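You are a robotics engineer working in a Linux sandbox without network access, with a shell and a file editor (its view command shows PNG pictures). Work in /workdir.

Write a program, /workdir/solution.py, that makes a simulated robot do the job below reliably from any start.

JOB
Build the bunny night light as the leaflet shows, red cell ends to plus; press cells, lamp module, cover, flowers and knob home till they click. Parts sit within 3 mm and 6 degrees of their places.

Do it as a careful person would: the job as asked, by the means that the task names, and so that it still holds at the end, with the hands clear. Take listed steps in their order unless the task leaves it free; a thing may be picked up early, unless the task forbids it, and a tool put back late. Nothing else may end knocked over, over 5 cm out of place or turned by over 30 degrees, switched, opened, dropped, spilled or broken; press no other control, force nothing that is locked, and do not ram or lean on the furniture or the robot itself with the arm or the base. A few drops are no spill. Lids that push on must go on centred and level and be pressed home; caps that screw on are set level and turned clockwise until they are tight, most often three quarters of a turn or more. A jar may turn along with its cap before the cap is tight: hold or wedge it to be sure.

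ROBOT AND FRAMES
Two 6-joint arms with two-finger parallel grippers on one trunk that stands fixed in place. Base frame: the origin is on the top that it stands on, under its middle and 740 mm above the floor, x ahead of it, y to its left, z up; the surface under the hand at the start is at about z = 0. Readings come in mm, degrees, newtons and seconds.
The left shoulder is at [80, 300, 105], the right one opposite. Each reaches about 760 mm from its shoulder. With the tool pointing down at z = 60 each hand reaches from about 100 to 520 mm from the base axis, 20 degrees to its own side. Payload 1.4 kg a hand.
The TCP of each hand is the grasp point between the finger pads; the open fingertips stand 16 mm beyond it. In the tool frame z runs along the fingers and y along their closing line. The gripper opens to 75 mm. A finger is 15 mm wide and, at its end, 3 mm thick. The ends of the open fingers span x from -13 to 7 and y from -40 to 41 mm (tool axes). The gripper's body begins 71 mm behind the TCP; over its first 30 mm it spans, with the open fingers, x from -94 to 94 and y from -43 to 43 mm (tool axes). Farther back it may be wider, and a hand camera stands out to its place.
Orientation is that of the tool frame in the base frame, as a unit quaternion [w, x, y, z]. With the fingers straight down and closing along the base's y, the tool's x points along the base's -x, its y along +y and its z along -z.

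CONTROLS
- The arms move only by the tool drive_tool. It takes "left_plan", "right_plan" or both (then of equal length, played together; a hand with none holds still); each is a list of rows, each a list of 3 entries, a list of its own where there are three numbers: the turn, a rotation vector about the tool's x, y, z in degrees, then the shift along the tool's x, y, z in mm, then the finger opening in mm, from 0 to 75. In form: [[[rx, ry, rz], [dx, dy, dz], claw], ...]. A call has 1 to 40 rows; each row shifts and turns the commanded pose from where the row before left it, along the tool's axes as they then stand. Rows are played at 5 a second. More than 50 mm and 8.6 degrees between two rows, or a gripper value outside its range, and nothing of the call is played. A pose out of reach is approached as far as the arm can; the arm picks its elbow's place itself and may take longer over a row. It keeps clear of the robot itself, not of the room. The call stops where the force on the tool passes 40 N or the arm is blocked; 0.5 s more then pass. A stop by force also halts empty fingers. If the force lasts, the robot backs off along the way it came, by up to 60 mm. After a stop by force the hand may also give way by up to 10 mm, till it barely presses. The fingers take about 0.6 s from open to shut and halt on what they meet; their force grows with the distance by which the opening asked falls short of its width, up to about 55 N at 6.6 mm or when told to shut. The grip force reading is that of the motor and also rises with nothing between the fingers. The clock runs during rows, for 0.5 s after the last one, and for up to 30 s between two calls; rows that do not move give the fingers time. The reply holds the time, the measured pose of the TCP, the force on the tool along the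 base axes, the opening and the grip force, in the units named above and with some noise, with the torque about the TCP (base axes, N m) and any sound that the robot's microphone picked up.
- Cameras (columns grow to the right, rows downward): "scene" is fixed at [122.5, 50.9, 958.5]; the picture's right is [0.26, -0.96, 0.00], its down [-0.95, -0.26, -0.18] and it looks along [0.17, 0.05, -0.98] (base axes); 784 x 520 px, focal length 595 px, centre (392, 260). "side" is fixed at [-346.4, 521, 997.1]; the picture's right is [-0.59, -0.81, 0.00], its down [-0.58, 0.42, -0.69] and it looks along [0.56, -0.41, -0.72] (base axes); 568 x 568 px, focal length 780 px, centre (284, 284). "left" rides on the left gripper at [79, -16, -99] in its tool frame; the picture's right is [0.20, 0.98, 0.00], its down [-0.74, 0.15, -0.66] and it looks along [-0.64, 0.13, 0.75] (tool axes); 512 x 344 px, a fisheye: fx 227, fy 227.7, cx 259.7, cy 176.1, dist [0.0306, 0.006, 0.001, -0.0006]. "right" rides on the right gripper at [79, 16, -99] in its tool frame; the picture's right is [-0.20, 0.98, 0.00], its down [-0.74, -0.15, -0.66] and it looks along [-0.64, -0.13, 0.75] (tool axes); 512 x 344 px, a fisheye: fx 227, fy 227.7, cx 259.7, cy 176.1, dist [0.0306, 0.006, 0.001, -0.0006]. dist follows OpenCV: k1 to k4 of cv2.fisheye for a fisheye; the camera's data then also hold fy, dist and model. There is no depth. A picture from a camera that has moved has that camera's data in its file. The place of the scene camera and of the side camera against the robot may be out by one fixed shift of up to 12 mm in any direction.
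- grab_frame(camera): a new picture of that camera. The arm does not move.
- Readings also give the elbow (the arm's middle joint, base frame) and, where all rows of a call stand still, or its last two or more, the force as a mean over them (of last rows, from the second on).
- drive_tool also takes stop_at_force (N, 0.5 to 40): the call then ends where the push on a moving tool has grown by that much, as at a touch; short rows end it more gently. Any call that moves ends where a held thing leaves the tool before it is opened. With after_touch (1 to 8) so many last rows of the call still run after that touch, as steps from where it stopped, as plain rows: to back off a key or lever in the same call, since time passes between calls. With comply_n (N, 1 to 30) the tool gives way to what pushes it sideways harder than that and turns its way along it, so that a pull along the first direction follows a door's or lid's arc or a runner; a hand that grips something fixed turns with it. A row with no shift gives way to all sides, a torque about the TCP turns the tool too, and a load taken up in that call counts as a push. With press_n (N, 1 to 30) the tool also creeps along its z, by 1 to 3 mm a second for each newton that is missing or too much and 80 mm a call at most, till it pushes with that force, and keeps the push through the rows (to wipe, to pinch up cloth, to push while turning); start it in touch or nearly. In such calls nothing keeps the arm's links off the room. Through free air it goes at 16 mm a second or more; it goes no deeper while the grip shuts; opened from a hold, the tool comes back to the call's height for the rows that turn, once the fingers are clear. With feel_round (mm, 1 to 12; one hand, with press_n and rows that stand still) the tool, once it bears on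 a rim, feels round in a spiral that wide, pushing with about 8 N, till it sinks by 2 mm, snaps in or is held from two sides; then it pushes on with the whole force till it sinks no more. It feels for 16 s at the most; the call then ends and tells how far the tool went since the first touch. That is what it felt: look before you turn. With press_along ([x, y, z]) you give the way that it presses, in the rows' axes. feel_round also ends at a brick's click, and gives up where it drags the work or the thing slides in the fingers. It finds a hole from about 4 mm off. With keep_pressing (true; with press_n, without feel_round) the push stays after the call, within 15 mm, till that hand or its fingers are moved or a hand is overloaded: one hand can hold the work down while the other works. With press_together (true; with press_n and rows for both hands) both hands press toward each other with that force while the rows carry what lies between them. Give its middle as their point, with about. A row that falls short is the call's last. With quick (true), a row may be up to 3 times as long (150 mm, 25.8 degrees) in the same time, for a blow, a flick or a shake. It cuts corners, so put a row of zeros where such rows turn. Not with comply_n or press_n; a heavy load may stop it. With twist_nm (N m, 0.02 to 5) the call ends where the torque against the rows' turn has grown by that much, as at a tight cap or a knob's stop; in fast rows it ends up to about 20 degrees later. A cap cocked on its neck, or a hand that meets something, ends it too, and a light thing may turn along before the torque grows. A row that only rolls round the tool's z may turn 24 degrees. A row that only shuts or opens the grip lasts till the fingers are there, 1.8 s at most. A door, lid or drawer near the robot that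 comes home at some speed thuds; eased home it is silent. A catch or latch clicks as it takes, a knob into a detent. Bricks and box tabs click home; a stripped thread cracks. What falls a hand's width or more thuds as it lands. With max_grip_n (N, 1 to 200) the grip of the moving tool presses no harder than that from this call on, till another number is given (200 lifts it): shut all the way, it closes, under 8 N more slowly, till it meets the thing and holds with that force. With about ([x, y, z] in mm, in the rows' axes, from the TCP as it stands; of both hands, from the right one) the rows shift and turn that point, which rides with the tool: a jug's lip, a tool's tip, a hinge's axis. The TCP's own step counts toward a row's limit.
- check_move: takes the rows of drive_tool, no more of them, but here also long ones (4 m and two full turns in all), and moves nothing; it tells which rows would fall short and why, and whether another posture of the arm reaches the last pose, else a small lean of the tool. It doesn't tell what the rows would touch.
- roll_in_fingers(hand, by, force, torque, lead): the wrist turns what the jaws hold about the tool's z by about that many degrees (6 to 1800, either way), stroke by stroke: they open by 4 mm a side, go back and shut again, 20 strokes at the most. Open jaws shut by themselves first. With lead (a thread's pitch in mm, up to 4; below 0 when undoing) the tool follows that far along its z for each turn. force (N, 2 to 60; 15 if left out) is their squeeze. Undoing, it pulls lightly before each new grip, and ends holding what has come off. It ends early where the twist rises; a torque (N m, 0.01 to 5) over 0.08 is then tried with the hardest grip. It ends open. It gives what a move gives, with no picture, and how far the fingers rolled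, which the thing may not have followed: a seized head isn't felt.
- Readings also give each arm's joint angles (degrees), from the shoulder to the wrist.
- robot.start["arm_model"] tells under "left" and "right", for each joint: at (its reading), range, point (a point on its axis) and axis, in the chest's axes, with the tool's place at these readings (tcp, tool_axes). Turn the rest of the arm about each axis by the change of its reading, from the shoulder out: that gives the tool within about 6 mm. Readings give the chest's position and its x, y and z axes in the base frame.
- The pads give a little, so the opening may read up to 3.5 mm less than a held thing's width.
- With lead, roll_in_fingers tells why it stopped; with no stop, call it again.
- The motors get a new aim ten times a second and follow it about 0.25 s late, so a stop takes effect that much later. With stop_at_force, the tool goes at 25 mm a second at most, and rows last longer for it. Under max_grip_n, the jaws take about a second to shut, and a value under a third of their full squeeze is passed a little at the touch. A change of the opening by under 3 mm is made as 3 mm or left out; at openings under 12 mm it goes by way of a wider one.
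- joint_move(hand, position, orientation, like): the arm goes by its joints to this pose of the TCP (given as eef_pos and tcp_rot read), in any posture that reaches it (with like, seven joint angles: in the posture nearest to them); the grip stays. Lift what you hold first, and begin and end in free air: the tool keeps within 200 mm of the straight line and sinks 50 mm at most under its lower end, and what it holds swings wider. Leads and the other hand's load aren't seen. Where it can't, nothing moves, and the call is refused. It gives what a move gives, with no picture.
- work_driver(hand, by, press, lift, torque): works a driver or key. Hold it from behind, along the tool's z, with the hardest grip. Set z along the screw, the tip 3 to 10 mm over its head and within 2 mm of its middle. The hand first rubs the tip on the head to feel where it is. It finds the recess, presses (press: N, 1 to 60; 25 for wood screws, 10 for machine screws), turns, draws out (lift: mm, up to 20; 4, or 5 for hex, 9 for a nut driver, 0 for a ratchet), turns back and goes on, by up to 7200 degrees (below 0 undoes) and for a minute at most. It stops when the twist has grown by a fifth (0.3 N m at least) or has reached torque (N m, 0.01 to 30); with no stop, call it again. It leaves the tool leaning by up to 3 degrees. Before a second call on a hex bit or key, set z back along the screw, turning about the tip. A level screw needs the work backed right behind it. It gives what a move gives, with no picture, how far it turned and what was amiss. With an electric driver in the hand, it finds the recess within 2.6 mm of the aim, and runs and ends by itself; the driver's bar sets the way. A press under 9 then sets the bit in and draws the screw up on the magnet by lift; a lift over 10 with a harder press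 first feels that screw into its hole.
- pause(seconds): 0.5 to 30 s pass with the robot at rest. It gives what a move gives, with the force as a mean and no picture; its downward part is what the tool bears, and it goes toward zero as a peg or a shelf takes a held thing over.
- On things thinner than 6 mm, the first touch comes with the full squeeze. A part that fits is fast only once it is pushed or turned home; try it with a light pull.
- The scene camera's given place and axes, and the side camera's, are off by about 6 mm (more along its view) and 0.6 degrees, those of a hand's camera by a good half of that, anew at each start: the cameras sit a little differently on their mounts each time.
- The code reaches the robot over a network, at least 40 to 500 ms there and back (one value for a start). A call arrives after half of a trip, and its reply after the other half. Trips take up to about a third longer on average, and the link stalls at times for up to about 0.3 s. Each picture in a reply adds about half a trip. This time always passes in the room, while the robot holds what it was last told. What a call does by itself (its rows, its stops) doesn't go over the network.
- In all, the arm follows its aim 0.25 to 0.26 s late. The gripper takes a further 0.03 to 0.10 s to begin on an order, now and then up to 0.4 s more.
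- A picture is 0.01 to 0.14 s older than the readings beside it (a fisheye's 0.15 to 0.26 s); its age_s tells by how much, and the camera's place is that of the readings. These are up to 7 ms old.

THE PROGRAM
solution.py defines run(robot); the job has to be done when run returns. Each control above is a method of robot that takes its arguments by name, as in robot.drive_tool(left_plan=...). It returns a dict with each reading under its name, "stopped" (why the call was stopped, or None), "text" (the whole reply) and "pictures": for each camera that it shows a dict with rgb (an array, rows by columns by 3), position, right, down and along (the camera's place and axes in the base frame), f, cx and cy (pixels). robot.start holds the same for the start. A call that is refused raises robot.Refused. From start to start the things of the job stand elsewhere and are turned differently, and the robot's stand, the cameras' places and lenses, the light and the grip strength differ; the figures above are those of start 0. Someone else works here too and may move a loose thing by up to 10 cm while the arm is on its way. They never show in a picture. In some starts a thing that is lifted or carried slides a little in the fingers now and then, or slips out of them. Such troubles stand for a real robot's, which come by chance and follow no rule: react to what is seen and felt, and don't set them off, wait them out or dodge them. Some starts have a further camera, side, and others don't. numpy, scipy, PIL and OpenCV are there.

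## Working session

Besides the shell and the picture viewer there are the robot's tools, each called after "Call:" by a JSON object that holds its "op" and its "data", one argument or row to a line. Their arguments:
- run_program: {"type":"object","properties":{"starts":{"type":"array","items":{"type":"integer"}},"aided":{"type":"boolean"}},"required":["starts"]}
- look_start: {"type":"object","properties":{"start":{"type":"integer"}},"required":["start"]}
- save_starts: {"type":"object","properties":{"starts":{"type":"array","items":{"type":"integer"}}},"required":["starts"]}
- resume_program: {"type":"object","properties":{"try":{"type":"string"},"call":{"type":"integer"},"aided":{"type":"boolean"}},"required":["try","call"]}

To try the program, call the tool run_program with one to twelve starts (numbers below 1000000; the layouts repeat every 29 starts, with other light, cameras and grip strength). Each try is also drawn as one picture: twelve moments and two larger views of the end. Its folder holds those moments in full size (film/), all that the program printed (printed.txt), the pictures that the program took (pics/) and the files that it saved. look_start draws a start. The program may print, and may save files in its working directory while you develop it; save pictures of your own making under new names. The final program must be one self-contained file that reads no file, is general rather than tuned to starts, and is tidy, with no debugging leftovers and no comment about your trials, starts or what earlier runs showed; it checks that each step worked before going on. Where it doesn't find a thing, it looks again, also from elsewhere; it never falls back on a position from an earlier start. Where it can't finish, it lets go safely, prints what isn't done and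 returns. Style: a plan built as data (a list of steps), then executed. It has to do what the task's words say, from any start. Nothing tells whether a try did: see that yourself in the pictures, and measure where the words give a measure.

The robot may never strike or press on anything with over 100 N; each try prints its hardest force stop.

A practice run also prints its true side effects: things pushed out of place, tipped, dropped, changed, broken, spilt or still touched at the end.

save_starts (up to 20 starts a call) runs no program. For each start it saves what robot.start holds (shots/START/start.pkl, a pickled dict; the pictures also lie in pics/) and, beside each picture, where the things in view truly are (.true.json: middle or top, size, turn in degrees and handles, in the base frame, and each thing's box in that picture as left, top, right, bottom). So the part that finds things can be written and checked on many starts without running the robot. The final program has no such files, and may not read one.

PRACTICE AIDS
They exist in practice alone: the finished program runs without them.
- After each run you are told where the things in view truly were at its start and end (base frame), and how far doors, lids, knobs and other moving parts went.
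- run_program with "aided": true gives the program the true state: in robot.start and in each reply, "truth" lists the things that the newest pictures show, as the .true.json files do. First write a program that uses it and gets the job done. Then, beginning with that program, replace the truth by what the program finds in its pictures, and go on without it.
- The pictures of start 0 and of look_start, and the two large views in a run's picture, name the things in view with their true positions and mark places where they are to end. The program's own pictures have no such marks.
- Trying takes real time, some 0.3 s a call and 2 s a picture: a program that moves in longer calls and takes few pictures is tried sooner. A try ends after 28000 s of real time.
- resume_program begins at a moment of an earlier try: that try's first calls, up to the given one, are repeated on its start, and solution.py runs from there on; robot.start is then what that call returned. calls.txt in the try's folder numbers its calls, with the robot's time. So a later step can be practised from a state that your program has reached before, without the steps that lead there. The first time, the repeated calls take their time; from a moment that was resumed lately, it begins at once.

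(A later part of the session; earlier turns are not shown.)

Call:
{"op": "run_program", "data": {
  "starts": [260,261,262,263,264,265,266,267,268,269,270,271]
}}

```text
start 260: the program ran to its end; ended at 813 s after 287 calls; force stops 0; side effects: none; picture: runs/052_start260/film.png
truly, at the start (base frame, mm): night light base middle [281.0, 95.0, 29.0], turned -84.0 degrees; yellow diffuser middle [352.0, -152.0, 27.0], turned -84.0 degrees; hollow bunny shade middle [184.0, 237.0, 45.0], turned 77.0 degrees; battery cell middle [265.0, -58.0, 16.0], turned -86.0 degrees; battery cell middle [310.0, -55.0, 16.0], turned -86.0 degrees; lamp module middle [287.0, -151.0, 25.0], turned -86.0 degrees; green lamp cover middle [331.0, 338.0, 32.0], turned 60.0 degrees; wooden dimmer knob middle [365.0, -86.0, 18.0], turned -86.0 degrees; pink flower peg middle [418.0, -43.0, 16.0], turned -86.0 degrees; pink flower peg middle [421.0, -97.0, 16.0], turned -86.0 degrees; pink flower peg middle [425.0, -152.0, 16.0], turned -86.0 degrees; night light cover board middle [300.0, 308.0, 5.0], turned -72.0 degrees; night light fittings board middle [344.0, -108.0, 6.0], turned -86.0 degrees; night light leaflet middle [599.0, 49.0, 133.0], turned -78.0 degrees
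truly, at the end (base frame, mm): night light base middle [281.0, 95.0, 29.0], turned -84.0 degrees; yellow diffuser middle [281.0, 94.0, 64.0], turned 155.0 degrees; hollow bunny shade middle [280.0, 104.0, 98.0], turned -86.0 degrees; battery cell middle [312.0, 98.0, 25.0], turned -84.0 degrees; battery cell middle [250.0, 91.0, 25.0], turned -84.0 degrees; lamp module middle [281.0, 95.0, 39.0], turned 97.0 degrees; green lamp cover middle [281.0, 95.0, 37.0], turned -83.0 degrees; wooden dimmer knob middle [252.0, 43.0, 56.0], turned -109.0 degrees; pink flower peg middle [239.0, 142.0, 53.0], turned 155.0 degrees; pink flower peg middle [240.0, 76.0, 53.0], turned -84.0 degrees; pink flower peg middle [236.0, 109.0, 53.0], turned 156.0 degrees; night light cover board middle [300.0, 308.0, 5.0], turned -72.0 degrees
first cell: the cell is not where it was
bunny: the bunny does not sit in its place
The night light is built.

start 261: the program ran to its end; ended at 597 s after 217 calls; force stops 0; side effects: none; picture: runs/052_start261/film.png
truly, at the start (base frame, mm): night light base middle [306.0, 31.0, 29.0], turned -91.0 degrees; yellow diffuser middle [384.0, -213.0, 27.0], turned -85.0 degrees; hollow bunny shade middle [217.0, 200.0, 47.0], turned -71.0 degrees; battery cell middle [298.0, -117.0, 16.0], turned -87.0 degrees; battery cell middle [343.0, -115.0, 16.0], turned -87.0 degrees; lamp module middle [319.0, -211.0, 25.0], turned -87.0 degrees; green lamp cover middle [381.0, 245.0, 32.0], turned -89.0 degrees; wooden dimmer knob middle [397.0, -147.0, 18.0], turned -87.0 degrees; pink flower peg middle [450.0, -103.0, 16.0], turned -87.0 degrees; pink flower peg middle [454.0, -158.0, 16.0], turned -87.0 degrees;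 pink flower peg middle [457.0, -213.0, 16.0], turned -87.0 degrees; night light cover board middle [331.0, 245.0, 5.0], turned -89.0 degrees; night light fittings board middle [376.0, -168.0, 6.0], turned -87.0 degrees; night light leaflet middle [609.0, 37.0, 133.0], turned -82.0 degrees
truly, at the end (base frame, mm): night light base middle [306.0, 30.0, 29.0], turned -91.0 degrees; yellow diffuser middle [306.0, 30.0, 64.0], turned -142.0 degrees; hollow bunny shade middle [305.0, 39.0, 98.0], turned -91.0 degrees; battery cell middle [275.0, 30.0, 25.0], turned -90.0 degrees; battery cell middle [337.0, 30.0, 25.0], turned -90.0 degrees; lamp module middle [305.0, 30.0, 39.0], turned 89.0 degrees; green lamp cover middle [306.0, 30.0, 37.0], turned -91.0 degrees; wooden dimmer knob middle [271.0, -17.0, 56.0], turned -114.0 degrees; pink flower peg middle [262.0, 17.0, 53.0], turned 88.0 degrees; pink flower peg middle [263.0, 50.0, 53.0], turned -91.0 degrees; pink flower peg middle [270.0, 83.0, 53.0], turned -30.0 degrees; night light cover board middle [331.0, 245.0, 5.0], turned -89.0 degrees; night light fittings board middle [375.0, -168.0, 6.0], turned -86.0 degrees
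The night light is built.

start 262: the program ran to its end; ended at 659 s after 249 calls; force stops 0; side effects: none; picture: runs/052_start262/film.png
truly, at the start (base frame, mm): night light base middle [300.0, 64.0, 29.0], turned -92.0 degrees; yellow diffuser middle [355.0, -188.0, 27.0], turned -86.0 degrees; hollow bunny shade middle [245.0, 249.0, 47.0], turned 56.0 degrees; battery cell middle [272.0, -90.0, 16.0], turned -88.0 degrees; battery cell middle [317.0, -89.0, 16.0], turned -88.0 degrees; lamp module middle [290.0, -185.0, 25.0], turned -88.0 degrees; green lamp cover middle [395.0, 299.0, 32.0], turned -91.0 degrees; wooden dimmer knob middle [370.0, -122.0, 18.0], turned -88.0 degrees; pink flower peg middle [425.0, -80.0, 16.0], turned -88.0 degrees; pink flower peg middle [426.0, -135.0, 16.0], turned -88.0 degrees; pink flower peg middle [428.0, -190.0, 16.0], turned -88.0 degrees; night light cover board middle [345.0, 300.0, 5.0], turned -91.0 degrees; night light fittings board middle [349.0, -143.0, 6.0], turned -88.0 degrees; night light leaflet middle [621.0, 69.0, 133.0], turned -87.0 degrees
truly, at the end (base frame, mm): night light base middle [300.0, 64.0, 29.0], turned -92.0 degrees; yellow diffuser middle [300.0, 65.0, 64.0], turned 146.0 degrees; hollow bunny shade middle [300.0, 74.0, 98.0], turned -93.0 degrees; battery cell middle [331.0, 63.0, 25.0], turned -92.0 degrees; battery cell middle [269.0, 65.0, 25.0], turned -92.0 degrees; lamp module middle [300.0, 64.0, 39.0], turned 88.0 degrees; green lamp cover middle [300.0, 64.0, 37.0], turned -92.0 degrees; wooden dimmer knob middle [264.0, 18.0, 56.0], turned -118.0 degrees; pink flower peg middle [257.0, 52.0, 53.0], turned -93.0 degrees; pink flower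 peg middle [266.0, 118.0, 53.0], turned 146.0 degrees; pink flower peg middle [258.0, 85.0, 53.0], turned 147.0 degrees; night light cover board middle [345.0, 300.0, 5.0], turned -91.0 degrees; night light fittings board middle [348.0, -143.0, 6.0], turned -88.0 degrees
The night light is built.

start 263: the program ran to its end; ended at 639 s after 257 calls; force stops 0; side effects: none; picture: runs/052_start263/film.png
truly, at the start (base frame, mm): night light base middle [309.0, 2.0, 29.0], turned -96.0 degrees; yellow diffuser middle [370.0, -274.0, 27.0], turned -87.0 degrees; hollow bunny shade middle [267.0, 140.0, 47.0], turned -154.0 degrees; battery cell middle [288.0, -176.0, 16.0], turned -88.0 degrees; battery cell middle [333.0, -175.0, 16.0], turned -88.0 degrees; lamp module middle [305.0, -271.0, 25.0], turned -88.0 degrees; green lamp cover middle [417.0, 204.0, 32.0], turned -90.0 degrees; wooden dimmer knob middle [386.0, -209.0, 18.0], turned -88.0 degrees; pink flower peg middle [440.0, -167.0, 16.0], turned -88.0 degrees; pink flower peg middle [442.0, -222.0, 16.0], turned -88.0 degrees; pink flower peg middle [443.0, -277.0, 16.0], turned -88.0 degrees; night light fittings board middle [364.0, -229.0, 6.0], turned -88.0 degrees; night light cover board middle [367.0, 204.0, 5.0], turned -90.0 degrees; night light leaflet middle [633.0, 84.0, 133.0], turned -81.0 degrees
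truly, at the end (base frame, mm): night light base middle [309.0, 3.0, 29.0], turned -96.0 degrees; yellow diffuser middle [309.0, 3.0, 64.0], turned -127.0 degrees; hollow bunny shade middle [309.0, 12.0, 98.0], turned -96.0 degrees; battery cell middle [278.0, 6.0, 25.0], turned -96.0 degrees; battery cell middle [340.0, 0.0, 25.0], turned -96.0 degrees; lamp module middle [309.0, 4.0, 39.0], turned -93.0 degrees; green lamp cover middle [309.0, 3.0, 37.0], turned -96.0 degrees; wooden dimmer knob middle [270.0, -41.0, 56.0], turned -126.0 degrees; pink flower peg middle [268.0, 26.0, 53.0], turned -36.0 degrees; pink flower peg middle [265.0, -6.0, 53.0], turned -35.0 degrees; pink flower peg middle [278.0, 58.0, 53.0], turned -156.0 degrees; night light fittings board middle [363.0, -229.0, 6.0], turned -88.0 degrees; night light cover board middle [367.0, 204.0, 5.0], turned -90.0 degrees
bunny: the bunny does not sit in its place
The night light is built.

start 264: the program ran to its end; ended at 554 s after 209 calls; force stops 0; side effects: none; picture: runs/052_start264/film.png
truly, at the start (base frame, mm): night light base middle [284.0, -41.0, 29.0], turned -95.0 degrees; yellow diffuser middle [306.0, -297.0, 27.0], turned -96.0 degrees; hollow bunny shade middle [277.0, 241.0, 47.0], turned 63.0 degrees; battery cell middle [241.0, -186.0, 16.0], turned -98.0 degrees; battery cell middle [286.0, -193.0, 16.0], turned -98.0 degrees; lamp module middle [242.0, -282.0, 25.0], turned -98.0 degrees; green lamp cover middle [400.0, 151.0, 32.0], turned -100.0 degrees; wooden dimmer knob middle [332.0, -235.0, 18.0], turned -98.0 degrees; pink flower peg middle [393.0, -203.0, 16.0], turned -98.0 degrees; pink flower peg middle [386.0, -258.0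, 16.0], turned -98.0 degrees; pink flower peg middle [378.0, -312.0, 16.0], turned -98.0 degrees; night light fittings board middle [308.0, -251.0, 6.0], turned -98.0 degrees; night light cover board middle [350.0, 160.0, 5.0], turned -100.0 degrees; night light leaflet middle [601.0, -130.0, 133.0], turned -100.0 degrees
truly, at the end (base frame, mm): night light base middle [284.0, -40.0, 29.0], turned -95.0 degrees; yellow diffuser middle [284.0, -40.0, 64.0], turned -131.0 degrees; hollow bunny shade middle [285.0, -31.0, 98.0], turned -96.0 degrees; battery cell middle [253.0, -38.0, 25.0], turned -95.0 degrees; battery cell middle [315.0, -43.0, 25.0], turned -95.0 degrees; lamp module middle [284.0, -40.0, 39.0], turned -94.0 degrees; green lamp cover middle [284.0, -40.0, 37.0], turned -95.0 degrees; wooden dimmer knob middle [246.0, -85.0, 56.0], turned -135.0 degrees; pink flower peg middle [243.0, -18.0, 53.0], turned -35.0 degrees; pink flower peg middle [240.0, -50.0, 53.0], turned -36.0 degrees; pink flower peg middle [252.0, 15.0, 53.0], turned -155.0 degrees; night light fittings board middle [308.0, -252.0, 6.0], turned -98.0 degrees; night light cover board middle [350.0, 160.0, 5.0], turned -100.0 degrees
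The night light is built.

start 265: the program ran to its end; ended at 641 s after 259 calls; force stops 0; side effects: none; picture: runs/052_start265/film.png
truly, at the start (base frame, mm): night light base middle [333.0, 78.0, 29.0], turned -94.0 degrees; yellow diffuser middle [367.0, -181.0, 27.0], turned -91.0 degrees; hollow bunny shade middle [287.0, 230.0, 47.0], turned -41.0 degrees; battery cell middle [292.0, -77.0, 16.0], turned -93.0 degrees; battery cell middle [336.0, -79.0, 16.0], turned -93.0 degrees; lamp module middle [302.0, -173.0, 25.0], turned -93.0 degrees; green lamp cover middle [482.0, 384.0, 30.0], turned -1.0 degrees; wooden dimmer knob middle [387.0, -117.0, 18.0], turned -93.0 degrees; pink flower peg middle [445.0, -79.0, 16.0], turned -93.0 degrees; pink flower peg middle [442.0, -134.0, 16.0], turned -93.0 degrees; pink flower peg middle [439.0, -189.0, 16.0], turned -93.0 degrees; night light cover board middle [398.0, 306.0, 5.0], turned -89.0 degrees; night light fittings board middle [364.0, -136.0, 6.0], turned -93.0 degrees; night light leaflet middle [648.0, -5.0, 133.0], turned -86.0 degrees
truly, at the end (base frame, mm): night light base middle [333.0, 78.0, 29.0], turned -94.0 degrees; yellow diffuser middle [333.0, 78.0, 64.0], turned -92.0 degrees; hollow bunny shade middle [334.0, 87.0, 98.0], turned -97.0 degrees; battery cell middle [364.0, 75.0, 25.0], turned -95.0 degrees; battery cell middle [302.0, 80.0, 25.0], turned -94.0 degrees; lamp module middle [333.0, 77.0, 39.0], turned -95.0 degrees; green lamp cover middle [333.0, 78.0, 37.0], turned -94.0 degrees; wooden dimmer knob middle [295.0, 32.0, 56.0], turned -131.0 degrees; pink flower peg middle [301.0, 132.0, 53.0], turned -94.0 degrees; pink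 flower peg middle [291.0, 100.0, 53.0], turned -94.0 degrees; pink flower peg middle [289.0, 67.0, 53.0], turned 148.0 degrees; night light cover board middle [398.0, 306.0, 5.0], turned -89.0 degrees; night light fittings board middle [362.0, -136.0, 6.0], turned -93.0 degrees
The night light is built.

start 266: the program ran to its end; ended at 671 s after 263 calls; force stops 0; side effects: none; picture: runs/052_start266/film.png
truly, at the start (base frame, mm): night light base middle [287.0, 31.0, 29.0], turned -87.0 degrees; yellow diffuser middle [345.0, -217.0, 27.0], turned -91.0 degrees; hollow bunny shade middle [177.0, 149.0, 38.0], turned 169.0 degrees; battery cell middle [271.0, -113.0, 16.0], turned -93.0 degrees; battery cell middle [316.0, -115.0, 16.0], turned -93.0 degrees; lamp module middle [281.0, -209.0, 25.0], turned -93.0 degrees; green lamp cover middle [374.0, 236.0, 32.0], turned -88.0 degrees; wooden dimmer knob middle [366.0, -153.0, 18.0], turned -93.0 degrees; pink flower peg middle [424.0, -116.0, 16.0], turned -93.0 degrees; pink flower peg middle [421.0, -171.0, 16.0], turned -93.0 degrees; pink flower peg middle [418.0, -226.0, 16.0], turned -93.0 degrees; night light cover board middle [324.0, 235.0, 5.0], turned -88.0 degrees; night light fittings board middle [343.0, -172.0, 6.0], turned -93.0 degrees; night light leaflet middle [589.0, 13.0, 133.0], turned -85.0 degrees
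truly, at the end (base frame, mm): night light base middle [286.0, 31.0, 29.0], turned -87.0 degrees; yellow diffuser middle [287.0, 32.0, 64.0], turned 63.0 degrees; hollow bunny shade middle [286.0, 42.0, 98.0], turned -87.0 degrees; battery cell middle [255.0, 29.0, 25.0], turned -87.0 degrees; battery cell middle [317.0, 33.0, 25.0], turned -86.0 degrees; lamp module middle [286.0, 31.0, 39.0], turned -86.0 degrees; green lamp cover middle [286.0, 31.0, 37.0], turned -87.0 degrees; wooden dimmer knob middle [255.0, -19.0, 56.0], turned -125.0 degrees; pink flower peg middle [244.0, 15.0, 53.0], turned -87.0 degrees; pink flower peg middle [242.0, 48.0, 53.0], turned -87.0 degrees; pink flower peg middle [247.0, 81.0, 53.0], turned 94.0 degrees; night light cover board middle [324.0, 235.0, 5.0], turned -88.0 degrees; night light fittings board middle [343.0, -172.0, 6.0], turned -93.0 degrees
bunny: the bunny does not sit in its place
The night light is built.

start 267: the program ran to its end; ended at 568 s after 198 calls; force stops 0; side effects: none; picture: runs/052_start267/film.png
truly, at the start (base frame, mm): night light base middle [302.0, 78.0, 29.0], turned -128.0 degrees; yellow diffuser middle [174.0, -158.0, 27.0], turned -126.0 degrees; hollow bunny shade middle [312.0, 249.0, 43.0], turned 160.0 degrees; battery cell middle [173.0, -30.0, 16.0], turned -128.0 degrees; battery cell middle [208.0, -58.0, 16.0], turned -128.0 degrees; lamp module middle [126.0, -114.0, 25.0], turned -128.0 degrees; green lamp cover middle [514.0, 185.0, 32.0], turned -131.0 degrees; wooden dimmer knob middle [228.0, -118.0, 18.0], turned -128.0 degrees; pink flower peg middle [296.0, -121.0, 16.0], turned -128.0 degrees; pink flower peg middle [262.0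, -164.0, 16.0], turned -128.0 degrees; pink flower peg middle [228.0, -207.0, 16.0], turned -128.0 degrees; night light cover board middle [477.0, 218.0, 5.0], turned -131.0 degrees; night light fittings board middle [198.0, -120.0, 6.0], turned -128.0 degrees; night light leaflet middle [533.0, -137.0, 133.0], turned -126.0 degrees
truly, at the end (base frame, mm): night light base middle [283.0, 333.0, 29.0], turned -50.0 degrees; yellow diffuser middle [174.0, -159.0, 27.0], turned -126.0 degrees; hollow bunny shade middle [345.0, 254.0, 38.0], turned 41.0 degrees; battery cell middle [306.0, 354.0, 25.0], turned -49.0 degrees; battery cell middle [397.0, -44.0, 7.0], turned -48.0 degrees; lamp module middle [127.0, -115.0, 25.0], turned -128.0 degrees; green lamp cover middle [526.0, 174.0, 32.0], turned -128.0 degrees; wooden dimmer knob middle [228.0, -118.0, 18.0], turned -128.0 degrees; pink flower peg middle [297.0, -121.0, 16.0], turned -128.0 degrees; pink flower peg middle [263.0, -165.0, 16.0], turned -128.0 degrees; pink flower peg middle [229.0, -208.0, 16.0], turned -128.0 degrees; night light fittings board middle [199.0, -121.0, 6.0], turned -128.0 degrees
second cell: the base is not where it was
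second cell: the right arm fell short (stopped in row 40 (right hand): the arm was blocked (forearm on something outside); the commanded pose is now the measured one)
second cell: the right arm fell short (stopped in row 4 (right hand): the arm was blocked; the commanded pose is now the measured one)
second cell: the right arm fell short (stopped in row 14 (right hand): the arm was blocked; the commanded pose is now the measured one)
second cell: the right arm fell short (stopped in row 4 (right hand): the arm was blocked; the commanded pose is now the measured one)
second cell: the right arm fell short (stopped in row 6 (right hand): the arm was blocked; the commanded pose is now the measured one)
second cell: the right arm fell short (stopped in row 4 (right hand): the arm was blocked; the commanded pose is now the measured one)
second cell: the right arm fell short (stopped in row 17 (right hand): the arm was blocked (hand on something outside); the commanded pose is now the measured one)
second cell: the right arm fell short (stopped in row 4 (right hand): the arm was blocked; the commanded pose is now the measured one)
second cell: the right arm fell short (stopped in row 40 (right hand): the arm was blocked (forearm on something outside); the commanded pose is now the measured one)
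second cell: the right arm fell short (stopped in row 4 (right hand): the arm was blocked; the commanded pose is now the measured one)
second cell: the right arm fell short (stopped in row 5 (right hand): the arm was blocked; the commanded pose is now the measured one)
second cell: the right arm fell short (stopped in row 17 (right hand): the arm was blocked (forearm on something outside); the commanded pose is now the measured one)
second cell: the right arm fell short (stopped in row 39 (right hand): the arm was blocked (forearm on something outside); the commanded pose is now the measured one)
Not done: second cell, lamp module, cover, first flower, second flower, third flower, knob, diffuser, bunny

start 268: the program ran to its end; ended at 566 s after 214 calls; force stops 0; side effects: none; picture: runs/052_start268/film.png
truly, at the start (base frame, mm): night light base middle [260.0, 7.0, 29.0], turned 105.0 degrees; yellow diffuser middle [387.0, -229.0, 27.0], turned -81.0 degrees; hollow bunny shade middle [273.0, 186.0, 47.0], turned 101.0 degrees; battery cell middle [296.0, -139.0, 16.0], turned -83.0 degrees; battery cell middle [340.0, -134.0, 16.0], turned -83.0 degrees; lamp module middle [322.0, -232.0, 25.0], turned -83.0 degrees; green lamp cover middle [385.0, 254.0, 32.0], turned -83.0 degrees; wooden dimmer knob middle [396.0, -163.0, 18.0], turned -83.0 degrees; pink flower peg middle [447.0, -116.0, 16.0], turned -83.0 degrees; pink flower peg middle [453.0, -171.0, 16.0], turned -83.0 degrees; pink flower peg middle [460.0, -226.0, 16.0], turned -83.0 degrees; night light cover board middle [336.0, 248.0, 5.0], turned -83.0 degrees; night light fittings board middle [377.0, -185.0, 6.0], turned -83.0 degrees; night light leaflet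 middle [628.0, 36.0, 133.0], turned -90.0 degrees
truly, at the end (base frame, mm): night light base middle [259.0, 8.0, 29.0], turned 105.0 degrees; yellow diffuser middle [260.0, 7.0, 64.0], turned 29.0 degrees; hollow bunny shade middle [263.0, -3.0, 98.0], turned 103.0 degrees; battery cell middle [289.0, 16.0, 25.0], turned 105.0 degrees; battery cell middle [229.0, 0.0, 25.0], turned 105.0 degrees; lamp module middle [259.0, 8.0, 39.0], turned -75.0 degrees; green lamp cover middle [259.0, 8.0, 37.0], turned 105.0 degrees; wooden dimmer knob middle [280.0, 63.0, 56.0], turned 88.0 degrees; pink flower peg middle [297.0, 32.0, 53.0], turned -74.0 degrees; pink flower peg middle [306.0, 0.0, 53.0], turned -75.0 degrees; pink flower peg middle [308.0, -33.0, 53.0], turned 163.0 degrees; night light cover board middle [336.0, 248.0, 5.0], turned -83.0 degrees; night light fittings board middle [376.0, -185.0, 6.0], turned -83.0 degrees
The night light is built.

start 269: the program ran to its end; ended at 569 s after 223 calls; force stops 0; side effects: none; picture: runs/052_start269/film.png
truly, at the start (base frame, mm): night light base middle [239.0, 96.0, 29.0], turned -97.0 degrees; yellow diffuser middle [296.0, -161.0, 27.0], turned -85.0 degrees; hollow bunny shade middle [235.0, 368.0, 47.0], turned 91.0 degrees; battery cell middle [210.0, -66.0, 16.0], turned -87.0 degrees; battery cell middle [255.0, -63.0, 16.0], turned -87.0 degrees; lamp module middle [231.0, -160.0, 25.0], turned -87.0 degrees; green lamp cover middle [349.0, 354.0, 32.0], turned -80.0 degrees; wooden dimmer knob middle [309.0, -95.0, 18.0], turned -87.0 degrees; pink flower peg middle [362.0, -52.0, 16.0], turned -87.0 degrees; pink flower peg middle [366.0, -106.0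, 16.0], turned -87.0 degrees; pink flower peg middle [369.0, -161.0, 16.0], turned -87.0 degrees; night light cover board middle [290.0, 318.0, 5.0], turned -91.0 degrees; night light leaflet middle [582.0, 166.0, 133.0], turned -92.0 degrees; night light fittings board middle [288.0, -116.0, 6.0], turned -87.0 degrees
truly, at the end (base frame, mm): night light base middle [239.0, 96.0, 29.0], turned -96.0 degrees; yellow diffuser middle [240.0, 95.0, 64.0], turned 99.0 degrees; hollow bunny shade middle [241.0, 105.0, 98.0], turned -98.0 degrees; battery cell middle [270.0, 92.0, 25.0], turned -97.0 degrees; battery cell middle [208.0, 99.0, 25.0], turned -97.0 degrees; lamp module middle [240.0, 95.0, 39.0], turned -97.0 degrees; green lamp cover middle [239.0, 96.0, 37.0], turned -96.0 degrees; wooden dimmer knob middle [200.0, 52.0, 56.0], turned -124.0 degrees; pink flower peg middle [209.0, 151.0, 53.0], turned -97.0 degrees; pink flower peg middle [199.0, 119.0, 53.0], turned -95.0 degrees; pink flower peg middle [195.0, 86.0, 53.0], turned 22.0 degrees; night light cover board middle [290.0, 318.0, 5.0], turned -91.0 degrees; night light fittings board middle [287.0, -116.0, 6.0], turned -87.0 degrees
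The night light is built.

start 270: the program ran to its end; ended at 178 s after 58 calls; force stops 0; side effects: none; picture: runs/052_start270/film.png
truly, at the start (base frame, mm): night light base middle [293.0, 50.0, 29.0], turned -81.0 degrees; yellow diffuser middle [360.0, -199.0, 27.0], turned -85.0 degrees; hollow bunny shade middle [258.0, 243.0, 47.0], turned -83.0 degrees; battery cell middle [274.0, -104.0, 16.0], turned -86.0 degrees; battery cell middle [319.0, -101.0, 16.0], turned -86.0 degrees; lamp module middle [295.0, -198.0, 25.0], turned -86.0 degrees; green lamp cover middle [396.0, 243.0, 32.0], turned 97.0 degrees; wooden dimmer knob middle [373.0, -133.0, 18.0], turned -86.0 degrees; pink flower peg middle [427.0, -89.0, 16.0], turned -86.0 degrees; pink flower peg middle [430.0, -144.0, 16.0], turned -86.0 degrees; pink flower peg middle [434.0, -199.0, 16.0], turned -86.0 degrees; night light cover board middle [341.0, 276.0, 5.0], turned -88.0 degrees; night light fittings board middle [353.0, -154.0, 6.0], turned -86.0 degrees; night light leaflet middle [588.0, -4.0, 133.0], turned -87.0 degrees
truly, at the end (base frame, mm): night light base middle [293.0, 50.0, 29.0], turned -81.0 degrees; yellow diffuser middle [360.0, -199.0, 27.0], turned -85.0 degrees; hollow bunny shade middle [258.0, 243.0, 47.0], turned -83.0 degrees; battery cell middle [274.0, -104.0, 16.0], turned -86.0 degrees; battery cell middle [319.0, -101.0, 16.0], turned -86.0 degrees; lamp module middle [295.0, -198.0, 25.0], turned -86.0 degrees; green lamp cover middle [396.0, 243.0, 32.0], turned 97.0 degrees; wooden dimmer knob middle [373.0, -133.0, 18.0], turned -86.0 degrees; pink flower peg middle [427.0, -89.0, 16.0], turned -86.0 degrees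; pink flower peg middle [430.0, -144.0, 16.0], turned -86.0 degrees; pink flower peg middle [434.0, -199.0, 16.0], turned -86.0 degrees; night light cover board middle [341.0, 276.0, 5.0], turned -88.0 degrees; night light fittings board middle [353.0, -154.0, 6.0], turned -86.0 degrees
first cell: neither arm can bring the cell to its place
first cell: neither arm can bring the cell to its place
first cell: neither arm can bring the cell to its place
first cell: neither arm can bring the cell to its place
first cell: neither arm can bring the cell to its place
first cell: neither arm can bring the cell to its place
first cell: neither arm can bring the cell to its place
first cell: neither arm can bring the cell to its place
first cell: neither arm can bring the cell to its place
first cell: neither arm can bring the cell to its place
first cell: neither arm can bring the cell to its place
first cell: neither arm can bring the cell to its place
first cell: neither arm can bring the cell to its place
first cell: neither arm can bring the cell to its place
Not done: first cell, second cell, lamp module, cover, first flower, second flower, third flower, knob, diffuser, bunny

start 271: the program ran to its end; ended at 636 s after 250 calls; force stops 0; side effects: none; picture: runs/052_start271/film.png
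truly, at the start (base frame, mm): night light base middle [378.0, 32.0, 29.0], turned -27.0 degrees; yellow diffuser middle [351.0, -235.0, 27.0], turned -90.0 degrees; hollow bunny shade middle [307.0, 302.0, 47.0], turned 69.0 degrees; battery cell middle [275.0, -132.0, 16.0], turned -92.0 degrees; battery cell middle [320.0, -133.0, 16.0], turned -92.0 degrees; lamp module middle [286.0, -227.0, 25.0], turned -92.0 degrees; green lamp cover middle [423.0, 304.0, 32.0], turned 87.0 degrees; wooden dimmer knob middle [371.0, -170.0, 18.0], turned -92.0 degrees; pink flower peg middle [428.0, -132.0, 16.0], turned -92.0 degrees; pink flower peg middle [426.0, -187.0, 16.0], turned -92.0 degrees; pink flower peg middle [424.0, -242.0, 16.0], turned -92.0 degrees; night light cover board middle [358.0, 248.0, 5.0], turned -91.0 degrees; night light fittings board middle [348.0, -189.0, 6.0], turned -92.0 degrees; night light leaflet middle [639.0, 137.0, 133.0], turned -90.0 degrees
truly, at the end (base frame, mm): night light base middle [378.0, 31.0, 29.0], turned -27.0 degrees; yellow diffuser middle [379.0, 31.0, 64.0], turned -118.0 degrees; hollow bunny shade middle [370.0, 37.0, 98.0], turned -28.0 degrees; battery cell middle [364.0, 4.0, 25.0], turned -27.0 degrees; battery cell middle [392.0, 59.0, 25.0], turned -27.0 degrees; lamp module middle [378.0, 32.0, 39.0], turned 152.0 degrees; green lamp cover middle [378.0, 31.0, 37.0], turned -27.0 degrees; wooden dimmer knob middle [405.0, -21.0, 56.0], turned 152.0 degrees; pink flower peg middle [316.0, 23.0, 53.0], turned -27.0 degrees; pink flower peg middle [371.0, -13.0, 53.0], turned 152.0 degrees; pink flower peg middle [342.0, 2.0, 53.0], turned -27.0 degrees; night light cover board middle [358.0,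 248.0, 5.0], turned -91.0 degrees; night light fittings board middle [349.0, -190.0, 6.0], turned -92.0 degrees
The night light is built.
```

View /workdir/runs/052_start267/film.png

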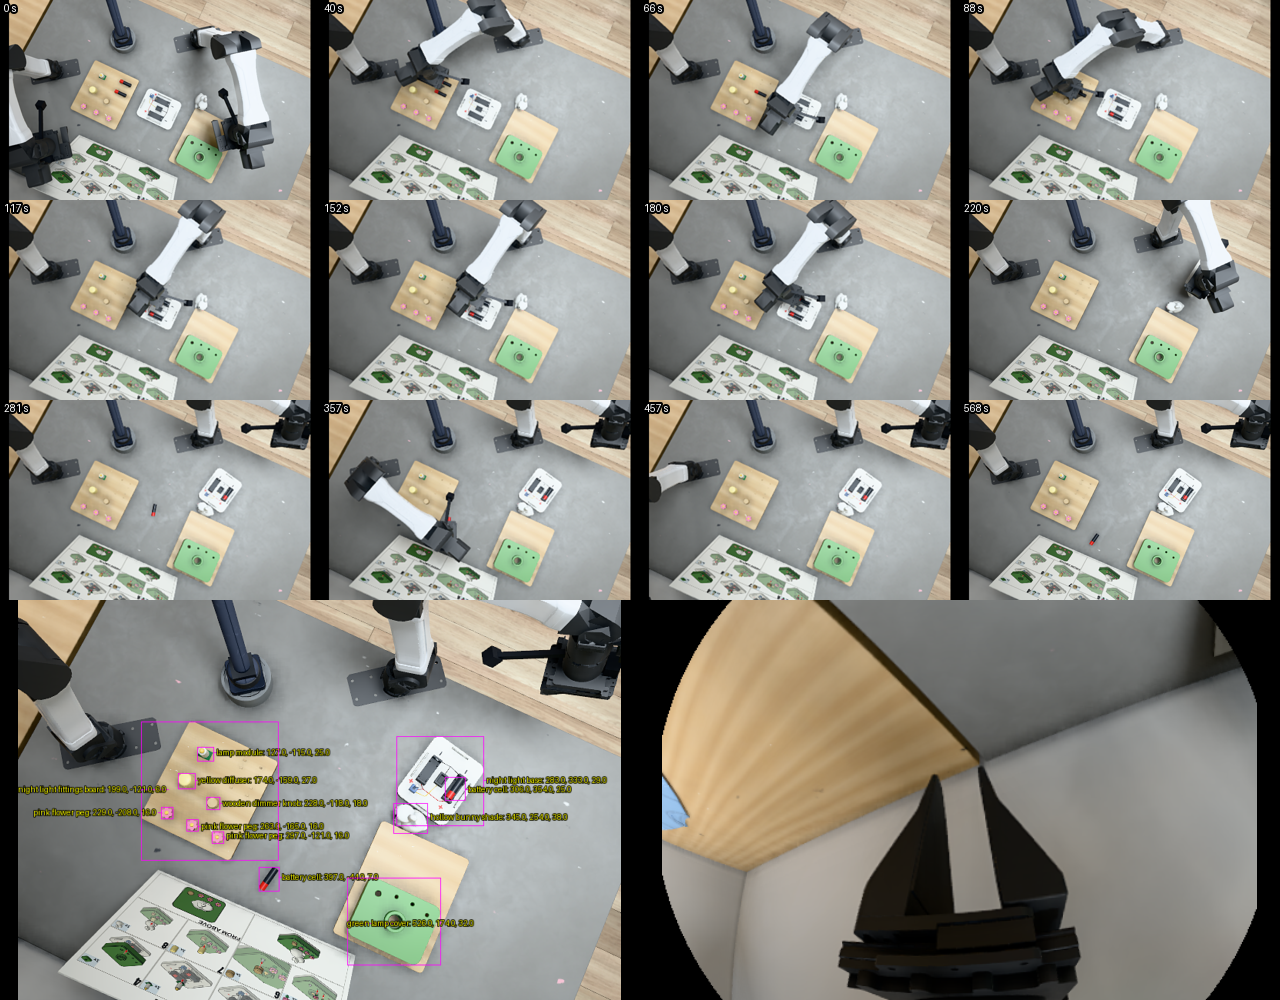

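View /workdir/runs/052_start270/film.png

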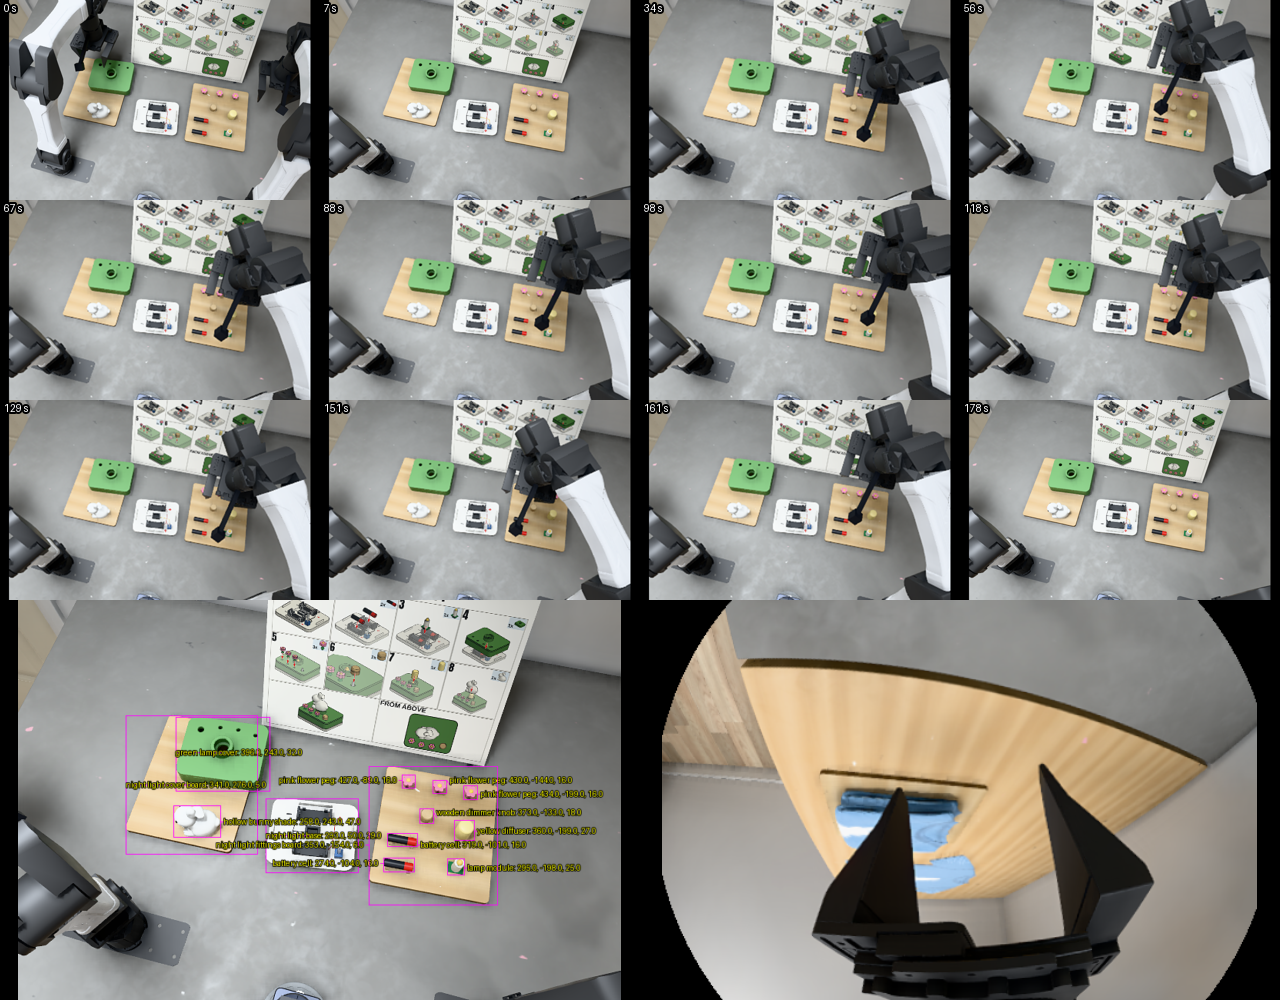

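```bash
cd /workdir && ls runs/052_start267 runs/052_start267/pics | head -80; cat runs/052_start267/calls.txt | cut -c1-160 | head -90; wc -l src/*; ls dev
```

```text
runs/052_start267:
calls.txt
film
film.png
pics
printed.txt
solution.py

runs/052_start267/pics:
000_left.json
000_left.png
000_right.json
000_right.png
000_scene.json
000_scene.png
000_side.json
000_side.png
004_scene.json
004_scene.png
008_left.json
008_left.png
011_left.json
011_left.png
013_left.json
013_left.png
019_left.json
019_left.png
024_left.json
024_left.png
036_left.json
036_left.png
038_left.json
038_left.png
044_left.json
044_left.png
049_left.json
049_left.png
075_left.json
075_left.png
080_left.json
080_left.png
083_left.json
083_left.png
098_left.json
098_left.png
101_left.json
101_left.png
105_scene.json
105_scene.png
109_left.json
109_left.png
116_left.json
116_left.png
118_left.json
118_left.png
123_left.json
123_left.png
132_right.json
132_right.png
135_right.json
135_right.png
137_right.json
137_right.png
139_right.json
139_right.png
141_right.json
141_right.png
158_right.json
158_right.png
164_right.json
164_right.png
167_right.json
167_right.png
185_right.json
185_right.png
191_right.json
191_right.png
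193_right.json
193_right.png
210_right.json
1 4.2 s drive_tool
2 7.6 s drive_tool
3 7.9 s grab_frame
4 33.1 s drive_tool
5 36.3 s drive_tool
6 36.5 s grab_frame
7 40.1 s drive_tool
8 40.5 s grab_frame
9 43.9 s drive_tool
10 44.2 s grab_frame
11 45.9 s drive_tool
12 47.3 s drive_tool
13 53.2 s drive_tool
14 53.5 s grab_frame
15 56.8 s drive_tool
16 59.4 s drive_tool
17 62.0 s drive_tool
18 62.4 s grab_frame
19 66.0 s drive_tool
20 68.8 s drive_tool
21 71.6 s drive_tool
22 74.6 s drive_tool
23 76.0 s drive_tool
24 77.5 s drive_tool
25 82.9 s drive_tool
26 83.2 s grab_frame
27 86.5 s drive_tool
28 86.8 s grab_frame
29 88.5 s drive_tool
30 89.9 s drive_tool
31 95.7 s drive_tool
32 96.0 s grab_frame
33 99.3 s drive_tool
34 101.9 s drive_tool
35 104.5 s drive_tool
36 105.0 s grab_frame
37 108.6 s drive_tool
38 111.2 s drive_tool
39 114.0 s drive_tool
40 117.0 s drive_tool
41 119.7 s drive_tool
42 122.3 s drive_tool
43 125.2 s drive_tool
44 127.8 s drive_tool
45 130.6 s drive_tool
46 133.6 s drive_tool
47 136.2 s drive_tool
48 138.9 s drive_tool
49 141.9 s drive_tool
50 144.5 s drive_tool
51 147.1 s drive_tool
52 149.0 s drive_tool
53 151.8 s drive_tool
54 154.4 s drive_tool
55 157.1 s drive_tool
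56 157.4 s grab_frame
57 161.0 s drive_tool
58 163.6 s drive_tool
59 166.3 s drive_tool
60 166.7 s grab_frame
61 169.9 s drive_tool
62 170.2 s grab_frame
63 174.1 s drive_tool
64 176.7 s drive_tool
65 179.5 s drive_tool
66 182.5 s drive_tool
67 184.3 s drive_tool
68 186.2 s drive_tool
69 190.0 s drive_tool
70 192.2 s drive_tool
71 195.0 s drive_tool
72 197.6 s drive_tool
73 200.2 s drive_tool
74 200.5 s grab_frame
75 206.3 s drive_tool
76 208.9 s drive_tool
77 209.2 s grab_frame
78 212.8 s drive_tool
79 219.6 s drive_tool
80 219.9 s grab_frame
81 232.7 s drive_tool
82 235.3 s drive_tool
83 235.6 s grab_frame
84 239.1 s drive_tool
85 241.8 s drive_tool
86 243.3 s drive_tool
87 244.4 s drive_tool
88 250.3 s drive_tool
89 250.6 s grab_frame
90 255.5 s drive_tool
   214 src/a_geom.py
   185 src/b_models.py
   284 src/c_vision.py
    82 src/d_chain.py
   207 src/e_arm.py
   382 src/f_bench.py
   183 src/g_ways.py
   432 src/h_skills.py
    36 src/i_plan.py
  2005 total
ast1.py
base0.py
base1.pkl
base1.py
base2.py
base3.pkl
base3.py
base4.py
bun0.py
bun1.pkl
bun1.py
bun2.py
bun3.pkl
bun3.py
bun4.pkl
bun4.py
bun5.pkl
bun5.py
bun6.py
bun7.py
cal.py
det0.py
det1.py
e1.py
e10.py
e11.py
e11a.py
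e12.py
e13.py
e14.py
e15.py
e2.py
e3.py
e4.py
e5.py
e6.py
e7.py
e8.py
e9.py
ed.py
err1.py
err2.py
err3.py
err4.py
err5.py
fing.pkl
fing.py
fing2.py
fing3.py
fit1.pkl
fit1.py
fit2.pkl
fit2.py
fl1.py
fr.py
fr2.py
gr0.py
gr1.py
gr1b.py
gr2.py
gr3.py
gr3_0.pkl
gr3_1.pkl
grip1.py
gt.py
gt_010.pkl
gt_011_start0.pkl
gt_011_start1.pkl
gt_011_start2.pkl
gt_011_start7.pkl
hand.py
head0.py
head1.py
hld.py
hook.py
hook2.py
kin.py
kn0.py
kn1.py
lay.py
leaf.py
lf1.py
lg.sh
lib.py
ls.sh
m0.png
m1.png
m2.png
m3.png
m4.png
mont.py
o1
o2
ov1.py
plan0.py
plan1.py
plan2.py
plan3.py
plan4.py
plan5.py
plan6.py
pr.py
pure_v1.py
pure_v2.py
pure_v3.py
q
scn.pkl
scn.py
sh.py
t.py
t2.py
thr.py
tr.py
u.py
v.png
v0.png
v1.png
v13.png
v15.png
v2.png
v21.png
v22.png
v23.png
v5.png
```

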